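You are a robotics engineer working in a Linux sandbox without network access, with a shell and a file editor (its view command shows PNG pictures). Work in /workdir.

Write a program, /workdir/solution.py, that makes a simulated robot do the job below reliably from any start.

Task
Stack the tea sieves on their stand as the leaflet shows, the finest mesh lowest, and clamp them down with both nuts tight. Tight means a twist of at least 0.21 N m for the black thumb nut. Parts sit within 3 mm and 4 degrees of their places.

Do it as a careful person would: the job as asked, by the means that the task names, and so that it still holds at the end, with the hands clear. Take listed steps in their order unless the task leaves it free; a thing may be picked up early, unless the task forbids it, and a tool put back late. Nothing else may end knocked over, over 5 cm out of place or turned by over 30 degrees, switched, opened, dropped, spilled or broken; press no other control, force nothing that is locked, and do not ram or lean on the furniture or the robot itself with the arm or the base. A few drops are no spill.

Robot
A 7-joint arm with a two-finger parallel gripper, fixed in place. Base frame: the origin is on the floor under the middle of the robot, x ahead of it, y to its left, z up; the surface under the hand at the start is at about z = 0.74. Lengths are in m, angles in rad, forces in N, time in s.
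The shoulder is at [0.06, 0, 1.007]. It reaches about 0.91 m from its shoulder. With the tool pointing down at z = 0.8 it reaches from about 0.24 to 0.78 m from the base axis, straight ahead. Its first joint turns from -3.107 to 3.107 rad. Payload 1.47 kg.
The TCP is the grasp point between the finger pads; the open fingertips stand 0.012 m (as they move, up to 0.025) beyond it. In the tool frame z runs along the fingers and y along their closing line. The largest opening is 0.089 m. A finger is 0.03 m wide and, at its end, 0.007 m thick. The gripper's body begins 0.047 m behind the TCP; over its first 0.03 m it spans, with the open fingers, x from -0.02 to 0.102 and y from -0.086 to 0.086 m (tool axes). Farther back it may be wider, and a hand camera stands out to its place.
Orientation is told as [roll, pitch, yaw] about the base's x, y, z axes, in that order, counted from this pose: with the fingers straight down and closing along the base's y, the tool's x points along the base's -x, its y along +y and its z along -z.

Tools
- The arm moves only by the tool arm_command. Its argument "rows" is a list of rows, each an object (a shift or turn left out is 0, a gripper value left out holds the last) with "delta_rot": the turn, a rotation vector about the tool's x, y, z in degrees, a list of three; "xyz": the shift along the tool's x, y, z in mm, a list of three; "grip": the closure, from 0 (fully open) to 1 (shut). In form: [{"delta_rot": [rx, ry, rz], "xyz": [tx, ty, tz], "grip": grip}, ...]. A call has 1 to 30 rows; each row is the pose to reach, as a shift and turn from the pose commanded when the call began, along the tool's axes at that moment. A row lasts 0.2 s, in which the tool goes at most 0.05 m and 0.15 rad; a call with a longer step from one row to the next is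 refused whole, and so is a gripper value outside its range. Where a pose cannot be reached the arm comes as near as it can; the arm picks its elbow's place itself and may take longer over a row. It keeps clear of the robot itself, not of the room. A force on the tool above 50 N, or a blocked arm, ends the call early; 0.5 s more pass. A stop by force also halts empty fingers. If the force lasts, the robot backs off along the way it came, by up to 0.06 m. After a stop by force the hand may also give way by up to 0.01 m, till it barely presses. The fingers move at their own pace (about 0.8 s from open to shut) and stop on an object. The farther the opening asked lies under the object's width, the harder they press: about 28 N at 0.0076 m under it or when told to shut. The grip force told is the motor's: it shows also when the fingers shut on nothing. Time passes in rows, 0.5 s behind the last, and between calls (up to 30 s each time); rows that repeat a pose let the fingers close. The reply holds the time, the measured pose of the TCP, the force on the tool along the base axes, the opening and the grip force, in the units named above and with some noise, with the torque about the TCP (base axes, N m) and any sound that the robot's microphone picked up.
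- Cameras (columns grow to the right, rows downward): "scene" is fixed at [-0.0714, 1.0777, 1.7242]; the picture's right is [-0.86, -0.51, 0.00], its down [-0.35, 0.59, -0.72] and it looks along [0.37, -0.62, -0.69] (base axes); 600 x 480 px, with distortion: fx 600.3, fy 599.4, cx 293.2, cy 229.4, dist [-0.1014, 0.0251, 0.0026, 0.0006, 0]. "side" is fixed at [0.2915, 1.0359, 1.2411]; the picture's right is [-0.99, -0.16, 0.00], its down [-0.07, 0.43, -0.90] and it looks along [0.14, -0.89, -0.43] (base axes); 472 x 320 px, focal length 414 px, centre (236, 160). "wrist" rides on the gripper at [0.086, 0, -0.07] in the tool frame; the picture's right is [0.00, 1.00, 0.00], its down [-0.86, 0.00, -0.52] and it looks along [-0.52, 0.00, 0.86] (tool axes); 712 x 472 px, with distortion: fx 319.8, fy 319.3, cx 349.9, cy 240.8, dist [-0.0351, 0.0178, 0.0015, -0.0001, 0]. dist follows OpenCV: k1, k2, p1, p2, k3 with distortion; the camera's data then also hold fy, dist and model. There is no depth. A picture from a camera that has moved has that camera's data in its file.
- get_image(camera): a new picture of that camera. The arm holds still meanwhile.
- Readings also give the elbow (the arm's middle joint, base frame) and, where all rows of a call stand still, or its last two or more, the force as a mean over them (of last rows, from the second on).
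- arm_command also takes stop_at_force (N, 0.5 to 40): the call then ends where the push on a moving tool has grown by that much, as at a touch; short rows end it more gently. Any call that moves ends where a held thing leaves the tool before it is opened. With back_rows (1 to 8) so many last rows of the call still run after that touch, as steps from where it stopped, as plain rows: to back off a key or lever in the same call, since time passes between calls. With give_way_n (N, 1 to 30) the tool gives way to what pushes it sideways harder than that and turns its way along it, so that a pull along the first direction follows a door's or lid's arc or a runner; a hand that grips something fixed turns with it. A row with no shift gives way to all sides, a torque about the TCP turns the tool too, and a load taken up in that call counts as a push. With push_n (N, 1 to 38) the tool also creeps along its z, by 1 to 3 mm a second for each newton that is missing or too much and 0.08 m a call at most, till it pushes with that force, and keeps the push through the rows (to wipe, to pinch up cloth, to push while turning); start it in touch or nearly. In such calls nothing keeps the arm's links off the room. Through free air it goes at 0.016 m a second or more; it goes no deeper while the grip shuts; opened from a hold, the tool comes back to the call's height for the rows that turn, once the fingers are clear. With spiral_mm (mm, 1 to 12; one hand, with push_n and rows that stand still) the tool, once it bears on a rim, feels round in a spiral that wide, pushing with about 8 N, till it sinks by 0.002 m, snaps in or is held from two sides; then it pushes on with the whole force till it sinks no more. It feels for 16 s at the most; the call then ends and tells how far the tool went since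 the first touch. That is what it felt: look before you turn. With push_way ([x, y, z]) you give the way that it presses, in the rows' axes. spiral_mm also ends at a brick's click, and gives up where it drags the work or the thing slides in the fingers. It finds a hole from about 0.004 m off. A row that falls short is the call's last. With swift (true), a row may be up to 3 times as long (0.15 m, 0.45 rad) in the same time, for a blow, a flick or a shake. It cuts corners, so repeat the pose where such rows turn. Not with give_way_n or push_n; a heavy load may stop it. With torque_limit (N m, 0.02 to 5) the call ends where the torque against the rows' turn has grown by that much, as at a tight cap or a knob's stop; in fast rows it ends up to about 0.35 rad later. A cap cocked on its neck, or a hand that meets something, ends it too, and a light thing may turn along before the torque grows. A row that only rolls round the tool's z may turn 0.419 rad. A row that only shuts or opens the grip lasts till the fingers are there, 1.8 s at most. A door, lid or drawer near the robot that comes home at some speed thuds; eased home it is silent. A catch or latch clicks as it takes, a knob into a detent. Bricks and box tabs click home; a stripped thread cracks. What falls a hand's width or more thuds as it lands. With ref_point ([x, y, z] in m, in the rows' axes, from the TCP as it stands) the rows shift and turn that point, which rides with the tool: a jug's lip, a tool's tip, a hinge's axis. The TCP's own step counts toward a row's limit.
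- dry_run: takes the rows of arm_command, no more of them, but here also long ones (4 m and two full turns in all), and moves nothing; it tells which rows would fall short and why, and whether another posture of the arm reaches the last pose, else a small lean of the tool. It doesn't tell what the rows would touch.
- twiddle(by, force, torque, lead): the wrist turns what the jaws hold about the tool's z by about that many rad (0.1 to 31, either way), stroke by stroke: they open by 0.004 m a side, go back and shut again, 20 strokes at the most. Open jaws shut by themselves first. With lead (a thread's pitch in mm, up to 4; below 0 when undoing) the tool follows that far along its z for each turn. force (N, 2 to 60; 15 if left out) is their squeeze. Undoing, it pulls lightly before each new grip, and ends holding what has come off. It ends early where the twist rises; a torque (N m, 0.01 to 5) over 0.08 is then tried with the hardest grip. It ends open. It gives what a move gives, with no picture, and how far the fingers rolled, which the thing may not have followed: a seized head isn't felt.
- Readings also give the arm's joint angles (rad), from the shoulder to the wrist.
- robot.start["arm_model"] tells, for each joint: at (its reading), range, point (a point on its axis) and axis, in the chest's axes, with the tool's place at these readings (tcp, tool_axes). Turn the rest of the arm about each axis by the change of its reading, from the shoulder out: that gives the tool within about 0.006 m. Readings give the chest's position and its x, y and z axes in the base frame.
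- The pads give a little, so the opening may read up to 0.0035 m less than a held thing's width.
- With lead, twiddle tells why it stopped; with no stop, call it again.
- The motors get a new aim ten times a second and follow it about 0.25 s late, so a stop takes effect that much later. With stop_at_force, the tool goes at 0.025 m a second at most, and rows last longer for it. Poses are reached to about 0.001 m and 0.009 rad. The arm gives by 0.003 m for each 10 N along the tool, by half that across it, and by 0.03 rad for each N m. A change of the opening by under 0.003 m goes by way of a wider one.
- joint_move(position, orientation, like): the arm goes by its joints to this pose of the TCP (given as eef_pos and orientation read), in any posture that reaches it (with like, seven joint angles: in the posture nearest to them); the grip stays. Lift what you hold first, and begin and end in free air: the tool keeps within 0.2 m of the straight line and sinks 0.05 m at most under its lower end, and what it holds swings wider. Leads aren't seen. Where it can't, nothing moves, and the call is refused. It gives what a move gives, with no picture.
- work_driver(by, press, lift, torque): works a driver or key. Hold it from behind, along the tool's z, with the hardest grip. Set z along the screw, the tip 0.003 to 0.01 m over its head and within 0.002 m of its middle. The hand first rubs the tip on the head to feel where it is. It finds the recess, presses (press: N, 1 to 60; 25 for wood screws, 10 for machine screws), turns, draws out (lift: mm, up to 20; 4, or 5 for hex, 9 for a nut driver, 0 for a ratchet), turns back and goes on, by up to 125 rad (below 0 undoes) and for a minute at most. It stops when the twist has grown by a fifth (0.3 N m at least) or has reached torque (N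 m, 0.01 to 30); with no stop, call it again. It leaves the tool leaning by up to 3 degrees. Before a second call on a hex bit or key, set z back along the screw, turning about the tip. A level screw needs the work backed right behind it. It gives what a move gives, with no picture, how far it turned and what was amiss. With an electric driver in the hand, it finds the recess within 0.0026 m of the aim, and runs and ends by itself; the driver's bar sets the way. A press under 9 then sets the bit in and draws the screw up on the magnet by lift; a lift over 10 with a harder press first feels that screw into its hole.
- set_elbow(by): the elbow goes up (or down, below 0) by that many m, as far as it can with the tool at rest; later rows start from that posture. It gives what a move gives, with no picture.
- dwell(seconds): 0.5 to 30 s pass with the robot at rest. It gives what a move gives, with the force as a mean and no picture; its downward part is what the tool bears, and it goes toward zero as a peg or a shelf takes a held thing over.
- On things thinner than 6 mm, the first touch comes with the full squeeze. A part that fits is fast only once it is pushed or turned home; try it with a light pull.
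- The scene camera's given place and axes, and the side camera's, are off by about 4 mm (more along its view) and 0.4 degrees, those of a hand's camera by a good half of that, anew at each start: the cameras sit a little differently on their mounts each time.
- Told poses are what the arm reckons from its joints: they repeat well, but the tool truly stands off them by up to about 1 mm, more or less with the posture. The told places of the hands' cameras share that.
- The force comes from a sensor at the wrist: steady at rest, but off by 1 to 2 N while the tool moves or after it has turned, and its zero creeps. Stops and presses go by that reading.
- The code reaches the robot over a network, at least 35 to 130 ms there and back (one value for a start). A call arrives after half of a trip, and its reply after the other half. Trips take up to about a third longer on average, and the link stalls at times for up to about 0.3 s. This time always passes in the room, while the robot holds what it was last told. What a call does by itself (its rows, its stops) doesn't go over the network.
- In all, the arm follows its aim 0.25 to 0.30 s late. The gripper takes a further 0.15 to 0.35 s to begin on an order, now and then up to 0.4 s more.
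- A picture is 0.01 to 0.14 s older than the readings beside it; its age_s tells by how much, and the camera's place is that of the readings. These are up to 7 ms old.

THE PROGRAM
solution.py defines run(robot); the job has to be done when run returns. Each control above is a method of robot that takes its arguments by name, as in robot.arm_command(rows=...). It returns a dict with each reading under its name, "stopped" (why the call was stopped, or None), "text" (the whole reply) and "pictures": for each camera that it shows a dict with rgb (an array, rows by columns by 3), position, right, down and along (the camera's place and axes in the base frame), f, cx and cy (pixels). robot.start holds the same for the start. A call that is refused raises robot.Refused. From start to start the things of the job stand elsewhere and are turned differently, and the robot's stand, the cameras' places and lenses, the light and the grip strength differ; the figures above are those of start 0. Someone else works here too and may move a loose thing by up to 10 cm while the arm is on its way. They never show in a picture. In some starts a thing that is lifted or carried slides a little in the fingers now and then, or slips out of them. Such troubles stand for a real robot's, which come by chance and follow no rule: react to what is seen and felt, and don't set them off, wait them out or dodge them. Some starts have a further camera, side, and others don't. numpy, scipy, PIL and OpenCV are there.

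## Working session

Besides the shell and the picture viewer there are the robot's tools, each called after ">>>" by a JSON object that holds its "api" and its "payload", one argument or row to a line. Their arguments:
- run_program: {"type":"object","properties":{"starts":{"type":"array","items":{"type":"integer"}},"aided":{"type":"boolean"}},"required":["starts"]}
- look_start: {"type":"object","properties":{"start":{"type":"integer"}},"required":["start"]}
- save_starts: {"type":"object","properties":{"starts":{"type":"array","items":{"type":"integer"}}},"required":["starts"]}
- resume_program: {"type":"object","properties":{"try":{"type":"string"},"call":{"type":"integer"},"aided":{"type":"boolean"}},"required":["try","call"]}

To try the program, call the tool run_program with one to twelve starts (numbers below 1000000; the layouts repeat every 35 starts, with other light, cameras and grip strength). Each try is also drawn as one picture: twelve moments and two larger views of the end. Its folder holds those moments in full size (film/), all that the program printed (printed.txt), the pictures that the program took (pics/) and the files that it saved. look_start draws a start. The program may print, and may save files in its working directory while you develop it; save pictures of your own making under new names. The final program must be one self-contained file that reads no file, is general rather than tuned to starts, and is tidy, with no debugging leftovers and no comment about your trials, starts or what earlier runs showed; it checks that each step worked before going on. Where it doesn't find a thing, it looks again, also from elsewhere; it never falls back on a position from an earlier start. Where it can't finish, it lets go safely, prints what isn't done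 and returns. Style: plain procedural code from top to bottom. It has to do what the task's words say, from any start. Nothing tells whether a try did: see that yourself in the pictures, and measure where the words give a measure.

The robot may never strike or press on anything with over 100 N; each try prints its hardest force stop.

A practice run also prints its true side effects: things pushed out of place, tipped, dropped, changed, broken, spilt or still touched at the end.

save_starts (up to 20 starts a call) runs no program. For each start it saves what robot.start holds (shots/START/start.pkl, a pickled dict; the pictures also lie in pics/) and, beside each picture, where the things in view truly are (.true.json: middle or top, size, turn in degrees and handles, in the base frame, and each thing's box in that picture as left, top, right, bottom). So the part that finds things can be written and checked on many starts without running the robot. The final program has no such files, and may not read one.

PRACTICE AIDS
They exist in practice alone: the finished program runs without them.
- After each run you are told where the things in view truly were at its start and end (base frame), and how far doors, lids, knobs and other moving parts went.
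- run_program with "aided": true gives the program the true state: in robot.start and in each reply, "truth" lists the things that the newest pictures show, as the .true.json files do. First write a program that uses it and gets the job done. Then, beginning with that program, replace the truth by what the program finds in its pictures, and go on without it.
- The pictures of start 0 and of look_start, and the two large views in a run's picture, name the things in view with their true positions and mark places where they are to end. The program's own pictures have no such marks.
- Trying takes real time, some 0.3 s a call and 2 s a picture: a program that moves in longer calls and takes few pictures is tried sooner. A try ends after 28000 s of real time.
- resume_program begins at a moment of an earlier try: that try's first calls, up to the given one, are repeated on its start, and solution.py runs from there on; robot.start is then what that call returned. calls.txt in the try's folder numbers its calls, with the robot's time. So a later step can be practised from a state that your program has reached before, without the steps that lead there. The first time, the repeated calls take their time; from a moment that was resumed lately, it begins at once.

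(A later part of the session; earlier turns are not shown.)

```bash
cd /workdir && cat src/c_see.py src/d_fit.py
```

```text
# ---------------------------------------------------------------- pictures

def table_colour(rgb):
    """The table's colour in a picture: the commonest greyish green."""
    pixels = cv2.resize(rgb, None, fx=0.125, fy=0.125, interpolation=cv2.INTER_AREA).reshape(-1, 3) + 1
    tints = pixels / pixels[:, 1:2]
    tint = state.get("tint", TABLE_RGB)
    for width in (0.1, 0.07, 0.05, 0.04):
        near = (np.linalg.norm(tints - tint, axis=1) < width) & (pixels[:, 1] > 40)
        if near.mean() < 0.04:
            return tint * np.median(pixels[:, 1])
        tint = np.median(tints[near], axis=0)
    if near.mean() > 0.2:
        state["tint"] = tint
    return tint * np.median(pixels[near, 1])


def make_view(picture, opening):
    """A picture with its colours set against the table's, its camera's true place, and a mask of all but the hand."""
    rgb = picture["rgb"].astype(np.float32)
    axes = Rotation.from_matrix(np.column_stack([picture["right"], picture["down"], picture["along"]])).as_matrix()
    tool_axes = axes @ CAMERA_AXES.T
    gap = opening / 2
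    hand = np.array([(0.09 + 8.5 * gap, 0.06), (0.17 + 11 * gap, 0.19), (0.23 + 14 * gap, 0.36),
                     (0.38 + 12 * gap, 0.47), (0.70 + 5 * gap, 0.76)])
    hand = np.vstack([hand, hand[::-1] * (-1, 1)]) * picture["f"] + (picture["cx"], picture["cy"])
    return dict(picture, img=(rgb * TABLE_RGB / table_colour(rgb)).astype(np.float32), axes=axes,
                position=picture["position"] + tool_axes @ state["mount"],
                tool=(picture["position"] - tool_axes @ CAMERA, tool_axes),
                seen=cv2.fillPoly(np.ones(rgb.shape[:2], np.uint8), [hand.astype(np.int32)], 0))


def look(robot):
    return make_view(robot.get_image(camera="wrist")["pictures"]["wrist"], state["reply"]["gripper_width"])


def project(view, points):
    q = (points - view["position"]) @ view["axes"]
    depth = np.maximum(q[..., 2], 0.01)
    x, y = np.clip(q[..., 0] / depth, -3, 3), np.clip(q[..., 1] / depth, -3, 3)
    k1, k2, p1, p2, k3 = view.get("dist", (0,) * 5)
    r2 = x * x + y * y
    gain = 1 + r2 * (k1 + r2 * (k2 + r2 * k3))
    u = view["f"] * (x * gain + 2 * p1 * x * y + p2 * (r2 + 2 * x * x)) + view["cx"]
    v = view.get("fy", view["f"]) * (y * gain + p1 * (r2 + 2 * y * y) + 2 * p2 * x * y) + view["cy"]
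    return np.stack([u, v], -1)


def sample(view, points):
    """The colours at these points of the room, and whether each is in view."""
    uv = project(view, points).astype(np.float32).reshape(-1, points.shape[-2], 2)
    colours = cv2.remap(view["img"], uv, None, cv2.INTER_LINEAR, borderMode=cv2.BORDER_REPLICATE)
    seen = cv2.remap(view["seen"], uv, None, cv2.INTER_NEAREST)
    return colours.reshape(points.shape), seen.reshape(points.shape[:-1]) > 0


def grid(centre, half, step, z):
    xs, ys = (np.arange(c - half, c + half, step) for c in centre[:2])
    return np.stack(np.meshgrid(xs, ys, [z], indexing="ij"), -1)[:, :, 0]


def mosaic(views, points):
    """The level plane through these points as seen from above, each spot from the nearest camera."""
    image = np.zeros(points.shape, np.float32)
    best = np.full(points.shape[:2], np.inf)
    for view in views:
        colours, seen = sample(view, points)
        distance = np.where(seen, ((points - view["position"]) ** 2).sum(-1), np.inf)
        image[distance < best] = colours[distance < best]
        best = np.minimum(best, distance)
    return image, np.isfinite(best)


def tint_gap(colours, rgb):
    """How far the hue of these colours lies from the given one."""
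    tints = colours / (colours.mean(-1, keepdims=True) + 1e-3)
    return np.linalg.norm(tints - np.float32(rgb) / np.mean(rgb), axis=-1)


def is_table(colours):
    gap = tint_gap(colours, TABLE_RGB)
    return (gap < 0.13) & (gap < tint_gap(colours, (1, 1, 1))) & (colours[..., 1] > 0.3)


def is_grey(colours):
    gap = tint_gap(colours, (1, 1, 1))
    return (gap < 0.16) & (gap < tint_gap(colours, TABLE_RGB))


def is_blue(colours):
    return (colours[..., 2] > 1.15 * colours[..., 1]) & (colours[..., 2] > 1.35 * colours[..., 0])


# ---------------------------------------------------------------- outlines fitted to pictures

BRIGHT, BLUISH, UNGREEN, BRASS = np.float32([[0.5, 0.2, 0.3], [-0.6, -1.0, 1.6], [1.6, -2.4, 1.0], [1.0, 0.0, -0.5]])


def circle(radius, z, count=72, at=(0.0, 0.0), lobes=0.0):
    """Points of a level outline, counter-clockwise, and the way that it runs at each."""
    angles = (np.arange(count) + 0.5) * 2 * np.pi / count
    radii = radius - lobes * np.cos(6 * angles)
    points = np.column_stack([at[0] + radii * np.cos(angles), at[1] + radii * np.sin(angles), np.full(count, z)])
    return points, unit(np.roll(points, -1, 0) - np.roll(points, 1, 0))


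def rectangle(half, z, spacing=0.005, at=(0.0, 0.0)):
    corners = np.array([(at[0] + x * half[0], at[1] + y * half[1], z) for x, y in ((1, -1), (1, 1), (-1, 1), (-1, -1))])
    points, ways = [], []
    for a, b in zip(corners, np.roll(corners, -1, 0)):
        count = max(10, int(np.linalg.norm(b - a) / spacing))
        points.append(a + (b - a) * np.linspace(0.12, 0.88, count)[:, None])
        ways.append(np.tile(unit(b - a), (count, 1)))
    return np.vstack(points), np.vstack(ways)


def silhouette(outline, foot, eye):
    """A prism's outline as the eye sees it: its top edge at the back, its foot at the front."""
    points, ways = outline
    points[((eye - points) * np.cross(ways, UP)).sum(1) > 0, 2] = foot
    return points, ways


def contour(bodies, eye, count=60):
    """The outline that convex bodies, each given by its corners, show together."""
    right = unit(np.cross((0.0, 1.0, 0.0), eye))
    frame = np.column_stack([right, unit(np.cross(eye, right)), -unit(eye)])
    sights = [(body - eye) @ frame for body in bodies]
    hulls = [ConvexHull(sight[:, :2] / sight[:, 2:]) for sight in sights]
    points, ways = [], []
    for body, hull in zip(bodies, hulls):
        ring = np.append(hull.vertices, hull.vertices[0])
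        run = np.append(0, np.cumsum(np.linalg.norm(np.diff(hull.points[ring], axis=0), axis=1)))
        stops = (np.arange(count) + 0.5) * run[-1] / count
        flat, spots = (np.column_stack([np.interp(stops, run, c) for c in corners[ring].T]) for corners in (hull.points, body))
        free = np.all([(flat @ other.equations[:, :2].T + other.equations[:, 2]).max(1) > -1e-9 for other in hulls], 0)
        points.append(spots[free])
        ways.append(unit(np.diff(body[ring], axis=0))[np.searchsorted(run, stops) - 1][free])
    return np.vstack(points), np.vstack(ways)


def nut_bodies(kind):
    """A nut's knob and boss as it lies. On its side, the boss points along -x."""
    knob = np.vstack([circle(radius, z, 36, lobes=0.0009)[0] for radius, z in
                      ((0.0135, 0.0), (0.0149, -0.002), (0.0149, -0.009), (0.0125, -0.012))])
    boss = np.vstack([circle(0.01, z, 24)[0] for z in (-0.011, -0.021)])
    if kind == "nut on its side":
        return [body[:, [2, 0, 1]] + (0.006, 0.0, -0.0135) for body in (knob, boss)]
    return [knob, boss] if kind == "nut" else [body @ FLIP - UP * HEIGHT["nut"] for body in (knob, boss)]


def past_stack(outline, eye):
    """The part of an outline on the stand that the stack doesn't hide."""
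    points, ways = outline
    rays = points[:, None] + (eye - points)[:, None] * np.linspace(0, 1, 60)[:, None]
    hidden = ((apart(rays, np.zeros(2)) < RIM + 0.003) & (rays[..., 2] < state["stack"] - ROD_TOP - 0.008)).any(1)
    return points[~hidden], ways[~hidden]


def outlines(kind, eye):
    """What shows of a thing, in its own axes: (colour weights, 1 brighter within / -1 darker / 0 a line, outline)."""
    if kind == "pan":
        return [(BRIGHT, 1, circle(RIM + 0.0004, 0.0))]
    if kind in CUPS:
        return [(BRIGHT, 0, circle(RIM - 0.0002, 0.0))]
    if kind == "lid":
        return [(BRIGHT, 1, silhouette(circle(RIM + 0.0005, -LID_RIM), -LID_RIM - 0.002, eye)),
                (BRIGHT, -1, silhouette(circle(0.0098, -0.001, 36), -0.011, eye))]
    if kind == "nut upside down":
        return [(BRIGHT, -1, contour(nut_bodies(kind)[:1], eye, 36)), (BRASS, 1, circle(0.01, 0.0, 24)),
                (BRASS, -1, circle(0.0046, 0.0, 12))]
    if part_of(kind) == "nut":
        return [(BRIGHT, -1, contour(nut_bodies(kind), eye))]
    if kind == "bar on its side":
        return [(BRIGHT, 1, rectangle((BAR[0], BAR_THICKNESS / 2), 0.0, 0.003))] + [
            (BRIGHT, -1, silhouette(rectangle((0.004, 0.01), 0.0, at=(x, 0.014)), -0.022, eye)) for x in (-FOOT, FOOT)]
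    if kind == "bar upside down":
        return outlines("bar", eye) + [
            (BRIGHT, -1, silhouette(rectangle((0.004, BAR[1]), 0.02, at=(x, 0.0)), 0.0, eye)) for x in (-FOOT, FOOT)]
    if kind == "bar":
        return [(BRIGHT, 1, rectangle(BAR, 0.0))] + [(BRIGHT, -1, circle(0.0048, 0.0, 12, (x, 0.0))) for x in (-ROD, ROD)]
    if kind == "fingers":
        return [(BRIGHT, -1, (np.linspace(a, b, 8) * (1, side, 1), np.tile(unit(b - a) * (side, 1, side), (8, 1))))
                for a, b in FINGER_EDGES for side in (-1, 1)]
    found = [(BLUISH, 1, past_stack(silhouette(rectangle(PLATE, PLATE_TOP - ROD_TOP, 0.008), -ROD_TOP, eye), eye))]
    if "bar" in state["done"]:
        points, ways = rectangle(BAR, SEATED_TOP["bar"] - ROD_TOP, 0.003)
        ends = np.abs(points[:, 0]) > RIM + 0.005
        found.append((UNGREEN, 1, (points[ends], ways[ends])))
    for rod in {-1, 1} - set(state["nuts"]):
        top = np.array([rod * ROD, 0, 0])
        found.append((BRIGHT, 1, circle(ROD_RADIUS - 0.0009, 0.0, 16, top)))
        for side in (-1, 1) if "bar" not in state["done"] else ():
            points = top + side * ROD_RADIUS * unit(np.cross(eye - top, UP)) - UP * np.linspace(0.002, 0.014, 8)[:, None]
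            found.append((UNGREEN, 1, (points, np.tile(-side * UP, (8, 1)))))
    return [entry for entry in found if len(entry[2][0])]


def shifted(place, axes, change):
    return place + axes @ change[:3], axes @ Rotation.from_rotvec(change[3:]).as_matrix()


def scan(view, kind, place, axes, spread, reach):
    """How plainly an outline shows at each step across it, and by how many steps each unknown moves it."""
    eye = (view["position"] - place) @ axes
    steps = np.arange(-reach - 15, reach + 16)
    nudged = [shifted(place, axes, change) for change in np.diag(spread) * 0.01]
    answers, slopes = [], []
    for weights, sign, (points, ways) in outlines(kind, eye):
        uv = project(view, place + points @ axes.T)
        along = unit(project(view, place + (points + 1e-4 * ways) @ axes.T) - uv)
        across = along[:, ::-1] * (-1, 1)
        size = np.maximum(0.3, 0.0002 * view["f"] / np.linalg.norm(points - eye, axis=1))[:, None]
        line = uv[:, None] + (across * size)[:, None] * steps[:, None]
        profile = sum(cv2.remap(view["img"], (line + (k * along * size)[:, None]).astype(np.float32), None,
                                cv2.INTER_LINEAR, borderMode=cv2.BORDER_REPLICATE) @ weights for k in (-4, 0, 4)) / 3
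        if sign:
            answer = -sign * 7.5 * ndimage.gaussian_filter1d(profile, 3, order=1)
        else:
            answer = -50 * ndimage.gaussian_filter1d(profile, 5, order=2)
        slope = np.column_stack([((project(view, a + points @ b.T) - uv) * across / size).sum(1) / 0.01 for a, b in nudged])
        seen = cv2.remap(view["seen"], uv[None].astype(np.float32), None, cv2.INTER_NEAREST)[0] > 0
        answers.append(answer[seen, 15:-15])
        slopes.append(slope[seen])
    return np.vstack(answers), np.vstack(slopes)


def fit(views, thing, spread):
    """Move a thing till its outline lies on the pictures; share then tells how much of the outline was found.

    spread tells how far it may be off, along and about its own axes.
    """
    spread, total = np.array(spread, float), np.zeros(6)
    for reach in (70, 25, 12, 10):
        pose = shifted(thing["place"], thing["axes"], total * spread)
        answer, slope = map(np.vstack, zip(*[scan(view, thing["kind"], *pose, spread, reach) for view in views]))
        rows = np.arange(len(answer))
        if len(rows) < 20:
            return dict(thing, share=0.0)
        if reach > 20:
            plain = ndimage.gaussian_filter1d(np.tanh(np.maximum(answer, 0) / 0.3), reach / 20)
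            plain[:, [0, -1]] = 0
            tries = np.random.default_rng(0).normal(size=(3000, 6)) * (spread > 0) * reach / 70
            tries *= np.linspace(0, 1, len(tries))[:, None] ** 0.3
            at = np.clip(np.rint(tries @ slope.T).astype(int) + reach, 0, 2 * reach)
            total += tries[plain[rows, at].mean(1).argmax()]
            continue
        top = answer[:, 1:-1].argmax(1) + 1
        before, peak, after = (answer[rows, top + k] for k in (-1, 0, 1))
        good = (peak > 0.08) & (peak >= before) & (peak >= after)
        offset = top - reach + np.clip(0.5 * (before - after) / np.minimum(before - 2 * peak + after, -1e-9), -1, 1)
        step = np.zeros(6)
        for width in (6, 4, 3, 2, 2, 2):
            weight = good / (1 + ((offset - slope @ step) / width) ** 2)
            step = np.linalg.solve(slope.T @ (slope * weight[:, None]) + 10 * np.eye(6),
                                   slope.T @ (offset * weight) - 10 * total)
        total += step
    place, axes = shifted(thing["place"], thing["axes"], total * spread)
    return dict(thing, place=place, axes=axes, share=np.mean(good & (np.abs(offset - slope @ step) < 3.5)))
```

```bash
cd /workdir && cat src/e_find.py
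```

```text
# ---------------------------------------------------------------- finding things

def band(inner, outer, step, half=(0.0, 0.0), yaw=0.0):
    """A stencil of the spots that lie between two distances from a point, or from a turned rectangle."""
    count = int((np.hypot(*half) + outer) / step) + 1
    spots = np.stack(np.meshgrid(*[np.arange(-count, count + 1) * step] * 2, indexing="ij"), -1)
    beyond = np.abs(spots @ level(yaw)[:2, :2]) - half
    distance = np.linalg.norm(np.maximum(beyond, 0), axis=-1) + np.minimum(beyond.max(-1), 0)
    stencil = ((distance >= inner) & (distance <= outer)).astype(np.float32)
    return stencil / stencil.sum()


def mean_over(image, stencil):
    return cv2.filter2D(image.astype(np.float32), -1, stencil, borderType=cv2.BORDER_CONSTANT)


def peaks(score, least, apart):
    found = np.argwhere((score > least) & (score == ndimage.maximum_filter(score, apart)))
    return sorted(map(tuple, found), key=lambda at: -score[at])


def oblongs(inside, outside, half, step, least):
    """Where a rectangle of one colour lies on another: the best spots with their turns."""
    yaws = np.arange(0, np.pi, np.pi / 30)
    scores = np.array([mean_over(inside, band(-1, -0.001, step, half, yaw))
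                       + mean_over(outside, band(0.003, 0.012, step, half, yaw)) for yaw in yaws])
    return [(at, yaws[scores[:, at[0], at[1]].argmax()]) for at in peaks(scores.max(0), least, 41)]


def nearest_view(views, place, radius):
    """The picture that shows a thing best."""
    around = place + circle(radius, 0.0, 24)[0]
    return max(views, key=lambda view: sample(view, around)[1].mean() - np.linalg.norm(view["position"] - place))


def cup_name(views, thing):
    """Which sieve a cup is, by the colour of its inner wall where the pictures show most of it."""
    points = np.vstack([circle(RIM - 0.001, z)[0] for z in (-0.009, -0.013, -0.017)])
    colours, widths = [], []
    for view in views:
        sight = points - (view["position"] - thing["place"]) @ thing["axes"]
        colour, seen = sample(view, thing["place"] + points @ thing["axes"].T)
        colours.append(colour)
        widths.append(seen * (sight * points)[:, :2].sum(1) / (sight ** 2).sum(1))
    colours = np.vstack(colours)[np.argsort(-np.concatenate(widths))[:70]]
    colour = np.median(colours[np.argsort(-tint_gap(colours, (1, 1, 1)))[:30]], axis=0)
    if tint_gap(colour, (1, 1, 1)) < 0.26:
        return "pan" if np.percentile(colours.mean(1), 25) > 0.5 else "black"
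    return min(WALL_RGB, key=lambda name: tint_gap(colour, WALL_RGB[name]))


def refine(view, thing, off=0.005):
    """Fit a thing that lies flat on the table, whichever way up, or else one that leans on something."""
    part = part_of(thing["kind"])
    turn = {"bar": 0.08, "nut": 0.4}.get(part, 0)
    lies = [(part, 0.0)]
    if turn:
        lies += [(part + " upside down", 0.0)]
        lies += [(part + " on its side", yaw) for yaw in np.arange(0, 2 * np.pi, np.pi if part == "bar" else np.pi / 4)]
    sight, flats = thing["place"] - view["position"], []
    for kind, yaw in lies:
        place = thing["place"] + sight * (TABLE + HEIGHT[kind] - thing["place"][2]) / sight[2]
        flats.append(fit([view], dict(kind=kind, place=place, axes=level(yaw_of(thing["axes"]) + yaw)), (off, off, 0, 0, 0, turn)))
    flat = max(flats, key=lambda found: found["share"])
    if flat["share"] > 0.75 or part == "nut":
        return flat
    leaning = fit([view], thing, (off, off, 0.006, 0.12, 0.12, turn))
    return leaning if leaning["share"] > flat["share"] + 0.15 else flat


def find_parts(views, centre, half, step=0.002):
    """All loose parts that these pictures show around a spot, the plainest first."""
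    points = grid(centre, half, step, TABLE + 0.025)
    image, seen = mosaic(views, points)
    soft = cv2.GaussianBlur(image, (0, 0), 0.7)
    table, grey, light = is_table(soft) & seen, is_grey(soft) & seen, soft @ BRIGHT
    steel = grey & (light > 0.85)
    nutty = (grey & ~steel) | (seen & (tint_gap(soft, BRASS_RGB) < 0.25))

    line = np.clip((light - cv2.GaussianBlur(light, (0, 0), 2.5)) * 5, 0, 1) * seen
    around = mean_over(table, band(0.056, 0.066, step))
    cups = mean_over(seen & ~table, band(0.044, 0.051, step)) + around + mean_over(line, band(0.049, 0.0525, step))
    knobs = mean_over(light, band(0, 0.007, step)) / (mean_over(light, band(0.016, 0.03, step)) + 0.01)
    lids = (mean_over(steel, band(0.016, 0.042, step)) + around / 2 - knobs / 2) * (knobs < 0.6)
    nuts = mean_over(nutty, band(0, 0.013, step)) + mean_over(table, band(0.021, 0.03, step))
    guesses = [("lid", at, 0.0) for at in peaks(lids * (around > 0.2), 0.8, 31)]
    guesses += [("black", at, 0.0) for at in peaks(cups * (around > 0.3), 1.4, 31)]
    guesses += [("bar", at, yaw) for half in (BAR, (BAR[0], BAR_THICKNESS / 2)) for at, yaw in oblongs(steel, table, half, step, 1.3)]
    guesses += [("nut", at, 0.0) for at in peaks(nuts, 1.45, 13)]

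    found = []
    for kind, at, yaw in guesses:
        if apart(points[at], state["stand"]["place"]) < 0.05 or any(apart(points[at], t["place"]) < 0.025 for t in found):
            continue
        view = nearest_view(views, points[at], 0.02 if kind == "nut" else 0.06)
        thing = refine(view, dict(kind=kind, place=points[at], axes=level(yaw)))
        if kind in CUPS:
            thing = refine(view, dict(thing, kind=cup_name(views, thing)))
        if thing["share"] > 0.56 and all(apart(thing["place"], t["place"]) > 0.025 for t in found):
            found.append(thing)
    return sorted(found, key=lambda thing: -thing["share"])


def find_stand(views, centre, half, step=0.004):
    """The stand, by its blue plate. Its place lies midway between the tops of its rods."""
    points = grid(centre, half, step, TABLE + PLATE_TOP)
    image, seen = mosaic(views, points)
    blue, table = is_blue(image) & seen, is_table(image) & seen
    for at, yaw in oblongs(2.0 * blue + 0.7 * (seen & ~blue & ~table), table, PLATE, step, 1.6)[:3]:
        stand = dict(kind="stand", place=points[at] + UP * (ROD_TOP - PLATE_TOP), axes=level(yaw))
        stand = fit([nearest_view(views, points[at], 0.08)], stand, (0.006, 0.006, 0, 0, 0, 0.08))
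        if stand["share"] > 0.45:
            return stand
    return None
```

```bash
cd /workdir && cat src/f_plan.py
```

```text
# ---------------------------------------------------------------- planning

MAP_STEP = 0.005
MAP = grid((0.3, 0.0), 0.9, MAP_STEP, TABLE)


def cells(points):
    index = np.clip(np.rint((points[..., :2] - MAP[0, 0, :2]) / MAP_STEP).astype(int), 0, len(MAP) - 1)
    return index[..., 0], index[..., 1]


def widen(image, by):
    size = 2 * round(by / MAP_STEP) + 1
    return cv2.dilate(image.astype(np.float32), cv2.getStructuringElement(cv2.MORPH_ELLIPSE, (size, size)))


def footprint(thing):
    if thing["kind"] in ("bar", "stand"):
        local = np.abs((MAP - thing["place"]) @ level(yaw_of(thing["axes"])))
        return (local[..., :2] < (BAR if thing["kind"] == "bar" else PLATE)).all(-1)
    return apart(MAP, thing["place"]) < (0.016 if thing["kind"] == "nut" else RIM)


def hull(points):
    corners = cv2.convexHull(np.int32((points[:, 1::-1] - MAP[0, 0, 1::-1]) / MAP_STEP))
    return cv2.fillConvexPoly(np.zeros(MAP.shape[:2], np.uint8), corners, 1) > 0


def map_room(views):
    """Note where the table is, and what stands on it that isn't part of the job."""
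    table, floor = np.zeros((2, *MAP.shape[:2]), bool)
    for view in views:
        colours, seen = sample(view, MAP)
        table |= seen & is_table(colours)
        floor |= seen & (colours[..., 0] > 1.15 * colours[..., 1])
    patches = ndimage.label(ndimage.binary_opening(table, iterations=2))[0]
    top = MAP[patches == 1 + np.bincount(patches.ravel())[1:].argmax()]
    known = widen(np.any([footprint(thing) for thing in [state["stand"], *state["parts"]]], 0), 0.005) > 0
    other = hull(np.vstack([top, SHOULDER + 3 * (top - SHOULDER)])) & ~table & ~floor & ~known
    state["room"] = EASEL_TOP * ndimage.binary_opening(other, iterations=4) + 0.5 * (apart(MAP, np.zeros(2)) < 0.14)
    state["off table"] = widen(~hull(top), 0.04) > 0


def heights(without):
    """How high everything stands, leaving out one thing: with a narrow margin around it, and with a wide one."""
    stand = state["stand"]
    layers = [state["room"], footprint(stand) * PLATE_TOP, (apart(MAP, stand["place"]) < RIM + 0.002) * state["stack"]]
    layers += [(apart(MAP, seat_of("nut", rod)) < 0.006) * (SEATED_TOP["nut"] if rod in state["nuts"] else ROD_TOP)
               for rod in (-1, 1)]
    layers += [footprint(thing) * (thing["place"][2] - TABLE) for thing in state["parts"] if thing is not without]
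    return [widen(np.max(layers, 0), margin) for margin in (0.01, 0.035)]


def underside(held):
    """Points on the underside of a held part, in the tool's axes."""
    depth = -HEIGHT[held["kind"]]
    if held["kind"] == "bar":
        points = np.linspace((-BAR[0], 0, depth), (BAR[0], 0, depth), 8)
    else:
        points = circle(0.01 if held["kind"] == "nut" else RIM, depth, 14)[0]
    return held["place"] + points @ held["axes"].T


def hazard(stations, points, maps):
    """What it costs to be at these stations with these points of the tool: 100 or more where it can't be."""
    spots = stations[..., None, :3] + points @ np.swapaxes(attitude(stations), -1, -2)
    at = cells(spots)
    hit, near = (spots[..., 2] - TABLE < height[at] for height in maps)
    barred = hit.any(-1) | (apart(stations, np.zeros(2)) < 0.25) | (np.abs(stations[..., 3]) > SPIN_LIMIT)
    return 100 * barred + 100 * hit.mean(-1) + 1.5 * near.any(-1) + 10 * near.mean(-1)


def seat_of(kind, rod=0):
    """Where the middle of a part's top belongs; for a nut, where it starts on its rod."""
    stand = state["stand"]
    return np.array([*(stand["place"] + rod * ROD * stand["axes"][:, 0])[:2], TABLE + SEATED_TOP[kind]])


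def catch_of(kind):
    """How far over its seat a part stops if it misses."""
    return {"bar": ROD_TOP + BAR_THICKNESS - SEATED_TOP["bar"], "nut": 0.0}.get(kind, SPIGOT)


def as_held(kind, side):
    """A part in the tool's axes. A cup is held by its wall and lies to that side of the fingers."""
    return dict(kind=kind, place=np.array([0, side * (RIM - 0.0016), HOLD[kind][0]]), axes=FLIP)


def grasp_of(thing, heading, side):
    """The station for a grasp, at the heading nearest to the given one that suits the thing."""
    period = {"bar": np.pi, "nut": np.pi / 3}.get(thing["kind"])
    if period:
        heading += (yaw_of(thing["axes"]) - heading + period / 2) % period - period / 2
    held = as_held(thing["kind"], side)["place"]
    across = held[1] * level(heading)[:, 1]
    pinch = thing["place"] + across - UP * (across @ thing["axes"][:, 2] + 0.009)
    at = station(pinch + UP * (held[2] + 0.009), heading)
    at[:3] = pinch - attitude(at)[:, 2] * (held[2] + 0.009)
    return at


def hover_of(grasp):
    return raised(grasp, 0.06) - np.append(0.02 * attitude(grasp)[:, 0], 0)


def deliveries(kind, side, rod):
    """The ways to bring a part over its seat: (heading, station beside the stand, station over the seat)."""
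    held, stand = as_held(kind, side)["place"], state["stand"]
    over = seat_of(kind, rod) + UP * (catch_of(kind) + 0.016 + held[2])
    headings = [azimuth(over) + 1.6] if kind == "nut" else yaw_of(stand["axes"]) + np.array([0, np.pi])
    ways = []
    for heading in headings:
        place = over + held[1] * level(heading)[:, 1]
        for out in [side * level(heading)[:, 1]] if side else [stand["axes"][:, 1], -stand["axes"][:, 1]]:
            beside = place + out * (STAGE - abs(held[1]))
            beside[2] = TABLE + HEIGHT[kind] + LIFT + held[2]
            ways.append((heading, station(beside, heading), station(place, heading)))
    return ways


def length_of(steps):
    return np.linalg.norm(steps * (1, 1, 1, 0.12), axis=-1)


def best_route(start, end, points, maps):
    """The cheapest low way between two stations that bends twice at most, and its cost."""
    random = np.random.default_rng(0)
    best = np.linspace(start, end, 4)
    for scatter in (0.2, 0.08, 0.03):
        routes = np.tile(best, (150, 1, 1))
        routes[:, 1:3] += (random.normal(size=(150, 2, 4)) + random.normal(size=(150, 1, 4))) * (1, 1, 0, 5) \
            * np.linspace(0, scatter, 150)[:, None, None]
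        legs = np.diff(routes, axis=1)
        stations = routes[:, :3, None] + legs[:, :, None] * np.linspace(0.1, 1, 10)[:, None]
        below = stations[..., None, :3] + points[len(HAND):] @ np.swapaxes(attitude(stations), -1, -2)
        rate = 1 + hazard(stations, points, maps) + 5 * lean_at(stations)
        rate += (3 * (maps[0][cells(below)] > 0) + 2 * state["off table"][cells(below)]).mean(-1)
        costs = (rate.mean(-1) * length_of(legs)).sum(-1)
        best = routes[costs.argmin()]
    return best, costs.min()


def make_plan(thing, rod):
    """Choose the grasp and the way to the stand that keep farthest from everything. None if there is no room."""
    kind, maps = thing["kind"], heights(thing)
    on_stack = is_on_stack(thing)
    count = {"bar": 2, "nut": 6}.get(kind, 24)
    options = []
    for side in (-1, 1) if kind in CUPS else (0,):
        points = np.vstack([HAND, underside(as_held(kind, side))])
        ways = [(*way, 0.1 * hazard(way[1], points, maps) + 20 * (lean_at(raised(way[1], way[2][2] - way[1][2]))
                                                                     + lean_at(way[2])) + 10 * (abs(way[2][3]) > SPIN_LIMIT))
                for way in deliveries(kind, side, rod)]
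        for heading in yaw_of(state["stand"]["axes"]) + np.arange(count) * 2 * np.pi / count:
            grasp = grasp_of(thing, heading, side)
            cost = 0.1 * (hazard(grasp, HAND, maps) + hazard(hover_of(grasp), HAND, maps))
            cost += lean_at(grasp) * (3 + 10 * abs(math.cos(grasp[3]))) - 30 * (grasp[2] - thing["place"][2] - HOLD[kind][0])
            for final, beside, over, more in ways:
                far = length_of((over if on_stack else beside) - grasp)
                options.append(dict(kind=kind, rod=rod, side=side, grasp=grasp, heading=final, beside=beside, over=over,
                                    points=points, cost=cost + more * (not on_stack), far=far))
    options = sorted(options, key=lambda plan: plan["cost"] + plan["far"] * (1 + 20 * on_stack))
    if on_stack:
        return dict(options[0], route=None) if options[0]["cost"] < 10 else None
    plans = []
    for plan in options[:40]:
        if len(plans) >= 4 and min(p["cost"] for p in plans) < plan["cost"] + 1.5 * plan["far"] + 0.2:
            break
        route, cost = best_route(raised(plan["grasp"], LIFT), plan["beside"], plan["points"], maps)
        plans.append(dict(plan, route=route, cost=plan["cost"] + cost))
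    best = min(plans, key=lambda plan: plan["cost"])
    return best if best["cost"] < 9 else None


def is_on_stack(thing):
    return thing["kind"] != "nut" and apart(thing["place"], state["stand"]["place"]) < 0.025
```

```bash
cd /workdir && cat src/g_job.py
```

```text
# ---------------------------------------------------------------- looking round

def look_down(robot, place):
    """A picture from a camera at this place that looks almost straight down, with the fingers shut."""
    axes = level(azimuth(place) + np.pi / 2) @ Rotation.from_euler("y", -0.38).as_matrix() @ FLIP
    rise(robot)
    if state["reply"]["gripper_width"] > 0.003:
        grip(robot, 0.0)
    swing(robot, place - axes @ CAMERA, axes)
    return look(robot)


def on_arc(turn, radius, z):
    return np.array([SHOULDER[0] + radius * math.cos(turn), radius * math.sin(turn), z])


def calibrate(robot):
    """Find how the camera sits on its mount, from where the open fingers show in its picture."""
    for attempt in range(5):
        rise(robot)
        grip(robot, OPENING)
        view = look(robot)
        place, axes = view["tool"]
        fingers = fit([dict(view, seen=np.ones_like(view["seen"]))], dict(kind="fingers", place=place, axes=axes),
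                      (0.0025, 0.002, 0.0035, 0, 0, 0))
        if fingers["share"] > 0.78:
            state["mount"] = (place - fingers["place"]) @ axes
            return True
        at = np.append(on_arc(azimuth(place), 0.45 + 0.03 * attempt, TRAVEL), 1.2 * attempt - 2.4)
        swing(robot, at[:3], attitude(at))
    return False


def survey(robot, radius, first):
    """Look along the table both ways, to its ends, and note the stand, the parts and whatever else is there."""
    views = [look_down(robot, on_arc(first, radius, TABLE + 0.45))]
    for way in (1, -1):
        turn, view = first, views[0]
        while abs(turn + way * 0.4) < 2.0:
            colours, seen = sample(view, np.array([on_arc(turn + way * 0.3, r, TABLE) for r in np.linspace(0.35, 0.8, 20)]))
            if np.sum(is_table(colours) & seen) < 2:
                break
            turn += way * 0.4
            view = look_down(robot, on_arc(turn, radius, TABLE + 0.45))
            views.append(view)
    stand = find_stand(views, SHOULDER + (0.1, 0, 0), 0.8)
    if stand and ("stand" not in state or apart(stand["place"], state["stand"]["place"]) > 0.004):
        take_stand(stand)
    if "stand" in state:
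        remember(find_parts(views, state["stand"]["place"], 0.6))
        map_room(views)
    return stand is not None


def take_stand(stand):
    """Note the stand's pose, keeping its two rods' names."""
    yaw = yaw_of(stand["axes"])
    if "stand" in state and stand["axes"][:, 0] @ state["stand"]["axes"][:, 0] < 0:
        yaw += np.pi
    state["stand"] = dict(stand, axes=level(yaw), place=np.array([*stand["place"][:2], TABLE + ROD_TOP]))


def gauge_stand(robot):
    """Measure the stand closely, from two sides just over its rods."""
    for attempt in range(3):
        stand, views = state["stand"], []
        heading = min(yaw_of(stand["axes"]) + np.array([0, np.pi]), key=lambda h: abs(station(stand["place"], h)[3] + 0.5))
        for turn in (-0.7, 0.7):
            at = station(stand["place"] + UP * 0.052 - 0.03 * level(heading + turn)[:, 0], heading + turn)
            if views:
                follow(robot, between([here(), at]), settle=True)
            else:
                visit(robot, at, 0.0)
            views.append(look(robot))
        stand = fit(views, fit(views, stand, (0.004, 0.004, 0, 0, 0, 0.03)), (0.001, 0.001, 0.001, 0.004, 0.004, 0.005))
        if stand["share"] > (0.4 if "bar" in state["done"] else 0.55):
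            take_stand(stand)
            return True
        stand = find_stand(views, stand["place"], 0.25)
        if stand:
            take_stand(stand)
        else:
            survey(robot, 0.55, azimuth(state["stand"]["place"]))
    return False


def track_stand(view):
    """Follow small shifts of the stand in a picture from over the stack."""
    stand = fit([view], state["stand"], (0.002, 0.002, 0, 0, 0, 0.015))
    if stand["share"] > 0.65:
        take_stand(stand)


def remember(things):
    state["parts"] = things + [old for old in state["parts"] if all(apart(old["place"], t["place"]) > 0.03 for t in things)]


def forget(thing):
    state["parts"] = [old for old in state["parts"] if old is not thing]
    state["last seen"] = thing["place"]


def recall(kind):
    return next((thing for thing in state["parts"] if thing["kind"] == kind), None)


def on_stack(view, kind):
    """The part, if the picture shows it lying on top of the stack."""
    thing = dict(kind=kind, place=seat_of(kind), axes=state["stand"]["axes"])
    for spread in (1, 2.5):
        found = fit([view], thing, np.array([0.002, 0.002, 0.003, 0.04 * (kind != "bar"), 0.04, 0.02 * (kind == "bar")]) * spread)
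        if found["share"] > 0.6 and found["place"][2] > thing["place"][2] - 0.008:
            if kind not in CUPS or cup_name([view], found) == kind:
                return found
    return None


def is_seated(view, thing):
    """True if a part on the stack lies level, at its height and in the middle."""
    seat = seat_of(thing["kind"])
    flat = fit([view], dict(thing, axes=level(yaw_of(thing["axes"]))), (0.001, 0.001, 0.002, 0, 0, 0))
    return apart(flat["place"], seat) < 0.0023 and abs(flat["place"][2] - seat[2]) < 0.002 and flat["share"] > 0.5


def search(robot, kind):
    """Look for a part: where it was last seen, among the cups that may be misnamed, and then all over the table."""
    names = [thing["kind"] for thing in state["parts"]] + state["done"]
    spots = [state.pop("last seen")] if "last seen" in state else []
    spots += [t["place"] for t in state["parts"] if kind in CUPS and t["kind"] in CUPS and names.count(t["kind"]) > 1]
    for spot in spots:
        radius = np.clip(apart(spot, SHOULDER), 0.36, 0.6)
        view = look_down(robot, on_arc(azimuth(spot) + 0.05 / radius, radius, TABLE + 0.42))
        remember(find_parts([view], spot, 0.35))
        if recall(kind):
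            return recall(kind)
    for radius, turn in ((0.55, 0.2), (0.42, 0.0)):
        survey(robot, radius, azimuth(state["stand"]["place"]) + turn)
        if recall(kind):
            return recall(kind)
    return None


def recognise(view, thing):
    """A part as a close picture shows it now, or None."""
    if is_on_stack(thing):
        return on_stack(view, thing["kind"])
    found = refine(view, thing)
    if found["share"] > 0.7 and (thing["kind"] not in CUPS or cup_name([view], found) == thing["kind"]):
        return found
    near = find_parts([view], thing["place"], 0.18)
    remember([other for other in near if other["kind"] != thing["kind"]])
    return min((t for t in near if t["kind"] == thing["kind"]), key=lambda t: apart(t["place"], thing["place"]), default=None)


# ---------------------------------------------------------------- picking, carrying and placing

def holding(kind):
    return abs(state["reply"]["gripper_width"] - HOLD[kind][2]) < (0.0025 if kind in CUPS else 0.005)


def pick_up(robot, kind, rod):
    """Find a part and take hold of it. Gives the plan for it, or None."""
    opening = HOLD[kind][1]
    for attempt in range(6):
        thing = recall(kind) or search(robot, kind)
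        plan = thing and make_plan(thing, rod)
        if not plan:
            return None
        arrived = visit(robot, hover_of(plan["grasp"]), opening)
        found = recognise(look(robot), thing)
        forget(thing)
        if not found:
            continue
        remember([found])
        grasp = grasp_of(found, azimuth(plan["grasp"]) - plan["grasp"][3], plan["side"])
        if not arrived or length_of(grasp - plan["grasp"]) > (0.07 if kind == "nut" else 0.025):
            continue
        axes = attitude(grasp)
        if follow(robot, [(grasp[:3] - 0.026 * axes[:, 2], axes)]):
            follow(robot, [(grasp[:3], axes)], step=0.004, stop_at_force=6)
        if np.linalg.norm(state["place"] - grasp[:3]) < 0.004:
            grip(robot, 0.0)
            if holding(kind):
                forget(found)
                return dict(plan, grasp=grasp, held=as_held(kind, plan["side"]))
            grip(robot, opening)
    return None


def in_hand(view, held):
    """The held part's pose in the tool's axes, as the picture shows it."""
    if held["kind"] == "nut":
        return held
    place, axes = view["tool"]
    spread = (0.002, 0.0005, 0.004, 0.005, 0.05, 0.01) if held["kind"] == "bar" else (0.002, 0.0005, 0.004, 0.03, 0.06, 0)
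    thing = fit([view], dict(held, place=place + axes @ held["place"], axes=axes @ held["axes"]), spread)
    if thing["share"] < 0.5:
        return held
    return dict(thing, place=(thing["place"] - place) @ axes, axes=axes.T @ thing["axes"])


def has_slid(held):
    """True if a part hangs too askew or too low in the fingers to be carried on."""
    pinch = held["axes"][:, 2] @ held["place"] / held["axes"][2, 2]
    return tilt_of(held["axes"]) > 0.12 or pinch > HOLD[held["kind"]][0] + 0.008


def put_down(robot, plan):
    """Go back to the nearest free spot on the way, and set the held part on the table there."""
    held, maps = plan["held"], heights(None)
    way = between([here(), *[at for at in plan["route"][::-1]][1:]])
    for count, (place, axes) in enumerate([(state["place"], state["axes"])] + way):
        spots = place + np.vstack([underside(held), HAND[:4]]) @ axes.T
        if maps[0][cells(spots)].max() == 0 and not state["off table"][cells(spots.mean(0))]:
            break
    follow(robot, way[:count])
    lowest = (state["place"] + underside(held) @ state["axes"].T)[:, 2].min()
    touch(robot, lowest - TABLE + 0.003, 5, 0.003)


def carry(robot, plan):
    """Carry a part low over the table, raise it beside the stand and bring it over its seat."""
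    kind = plan["kind"]
    if plan["route"] is None:
        return shift(robot, UP * 0.012, settle=True) and holding(kind)
    moved = follow(robot, between([plan["grasp"], raised(plan["grasp"], LIFT), *plan["route"][1:]]), settle=True)
    if not holding(kind):
        return False
    plan["held"] = in_hand(look(robot), plan["held"])
    if not moved or has_slid(plan["held"]):
        put_down(robot, plan)
        return False
    sag = underside(plan["held"])[:, 2].max() - HOLD[kind][0] - HEIGHT[kind]
    over = raised(plan["over"], max(0.0, sag))
    beside = plan["beside"]
    return follow(robot, between([beside, raised(beside, over[2] - beside[2]), over]), settle=True) and holding(kind)


NUDGES = [np.zeros(3)] * 2 + [0.0017 * level(k * 2.4)[:, 0] for k in range(5)]


def lower_in(robot, plan):
    """Lower a held part onto its seat. If it catches, lift it a little and aim again."""
    kind, catch = plan["kind"], catch_of(plan["kind"])
    for nudge in NUDGES:
        view = look(robot)
        track_stand(view)
        plan["held"] = held = in_hand(view, plan["held"])
        axes = level(plan["heading"]) @ held["axes"].T
        seat = seat_of(kind) + nudge - axes @ held["place"]
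        if follow(robot, [(seat + UP * (catch + 0.01), axes), (seat + UP * (catch + 0.003), axes)]):
            touch(robot, catch + 0.0045, 5, 0.0015)
        if not holding(kind) or state["place"][2] - seat[2] < 0.6 * catch:
            return
        shift(robot, UP * 0.01, settle=True)
        if not holding(kind):
            return
    touch(robot, 0.012, 4, 0.0015)


def let_go(robot, kind):
    """Open the fingers and draw them out."""
    grip(robot, 0.018 if kind in CUPS else HOLD[kind][1])
    shift(robot, UP * 0.05, settle=True)


def check_seat(robot, kind):
    """True if the part sits on the stack as it should. If it lies there askew, it is remembered."""
    view = look(robot)
    track_stand(view)
    thing = on_stack(view, kind)
    if thing and is_seated(view, thing):
        return True
    if thing:
        remember([thing])
    return False


def stack(robot, kind):
    """Put one part in its place on the stand."""
    for attempt in range(8):
        plan = pick_up(robot, kind, 0)
        if not plan:
            return False
        if carry(robot, plan):
            lower_in(robot, plan)
        state["last seen"] = state["place"] + state["axes"] @ plan["held"]["place"]
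        let_go(robot, kind)
        if apart(state["last seen"], state["stand"]["place"]) < 0.1 and check_seat(robot, kind):
            state["stack"] = min(SEATED_TOP[kind], SEATED_TOP["lid"])
            del state["last seen"]
            return True
        print(f"The {kind} isn't in its place yet; trying again.")
    return False


# ---------------------------------------------------------------- the nuts

def twist(robot, angle, step=0.41, **options):
    """Roll the tool about its own axis; above 0 tightens. False if something stopped it."""
    count = math.ceil(abs(angle) / step)
    rows = [dict(delta_rot=[0, 0, math.degrees(angle * k / count)]) for k in range(1, count + 1)]
    return note(robot.arm_command(rows=rows, **options), (state["place"], state["axes"] @ level(angle)))


def start_nut(robot, plan):
    """Set the held nut on its rod and turn it on till it holds against a light pull. Gives the rod's place, or None."""
    axes = level(plan["heading"]) @ FLIP
    for nudge in NUDGES[1:5]:
        seat = seat_of("nut", plan["rod"]) + nudge + UP * HOLD["nut"][0]
        follow(robot, [(seat + UP * 0.011, axes)])
        if not touch(robot, 0.016, 4, 0.0012) or not holding("nut"):
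            break
        first = np.array(state["reply"]["eef_pos"])
        twist(robot, FIRST_TURN, push_n=5)
        last = np.array(state["reply"]["eef_pos"])
        state["place"] = np.array([*state["place"][:2], last[2]])
        touch(robot, -0.006, 5, 0.001)
        if not holding("nut"):
            break
        if state["reply"]["eef_pos"][2] < last[2] + 0.0013:
            return (first + last) / 2
        shift(robot, UP * 0.006)
        twist(robot, -FIRST_TURN)
    return None


def over_nut(rod, turned):
    """Where the TCP belongs to hold a nut that has been turned this far."""
    return np.array([*state["nuts"][rod][:2], TABLE + SEATED_TOP["nut"] + HOLD["nut"][0] - 0.001 - LEAD * turned / (2 * np.pi)])


def run_down(robot, rod):
    """Turn a started nut down its rod, in long strokes, till it is just clear of the bar."""
    turned, flat = FIRST_TURN, np.pi / 3
    for stroke in range(10):
        grip(robot, HOLD["nut"][1])
        twist(robot, -flat * ((here()[3] + SPIN_LIMIT + 0.1) // flat))
        follow(robot, [(over_nut(rod, turned), level(yaw_of(state["axes"])) @ FLIP)])
        grip(robot, 0.0)
        if not holding("nut"):
            return False
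        spin = here()[3]
        twist(robot, min(SPIN_LIMIT - spin, FREE_RUN + 0.2 - turned), torque_limit=0.2)
        turned += here()[3] - spin
        if turned > FREE_RUN - 1:
            return True
    return False


def screw_on(robot, rod):
    """Put a nut on a rod and run it down."""
    for attempt in range(6):
        if not gauge_stand(robot):
            return False
        plan = pick_up(robot, "nut", rod)
        if not plan:
            return False
        place = start_nut(robot, plan) if carry(robot, plan) else None
        if place is not None:
            state["nuts"][rod] = place
            done = run_down(robot, rod)
            let_go(robot, "nut")
            return done
        state["last seen"] = state["place"]
        let_go(robot, "nut")
        print("The nut isn't on its rod yet; trying again.")
    return False


def tighten(robot, rod, torque):
    """Turn a nut on till the wrist feels this twist."""
    at = np.append(over_nut(rod, FREE_RUN + 4), -0.8)
    axes = level(azimuth(at) - at[3]) @ FLIP
    follow(robot, [(np.array([*state["place"][:2], at[2] + 0.045]), state["axes"]), (at[:3] + UP * 0.045, axes),
                   (at[:3] + UP * 0.018, axes)], opening=HOLD["nut"][1])
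    if touch(robot, 0.018, 6, 0.004):
        return False
    for attempt in range(2):
        reply = robot.twiddle(by=2 * np.pi, torque=torque, lead=LEAD * 1000)
        note(reply)
        if "torque" in (reply["stopped"] or ""):
            return True
    return False


def run(robot):
    state.clear()
    state.update(mount=np.zeros(3), parts=[], done=[], nuts={}, stack=RING_TOP)
    note(robot.start)
    if not calibrate(robot) or not survey(robot, 0.55, azimuth(state["place"])):
        return
    for kind in CUPS + ["lid", "bar"]:
        if kind in ("pan", "bar"):
            gauge_stand(robot)
        if not stack(robot, kind):
            print("Not done:", kind)
            return
        state["done"].append(kind)
    for rod in (-1, 1):
        if not screw_on(robot, rod):
            print("Not done: nut")
            return
    for torque in TWISTS:
        for rod in (1, -1):
            if not tighten(robot, rod, torque):
                print("Not done: tight")
    rise(robot)
```

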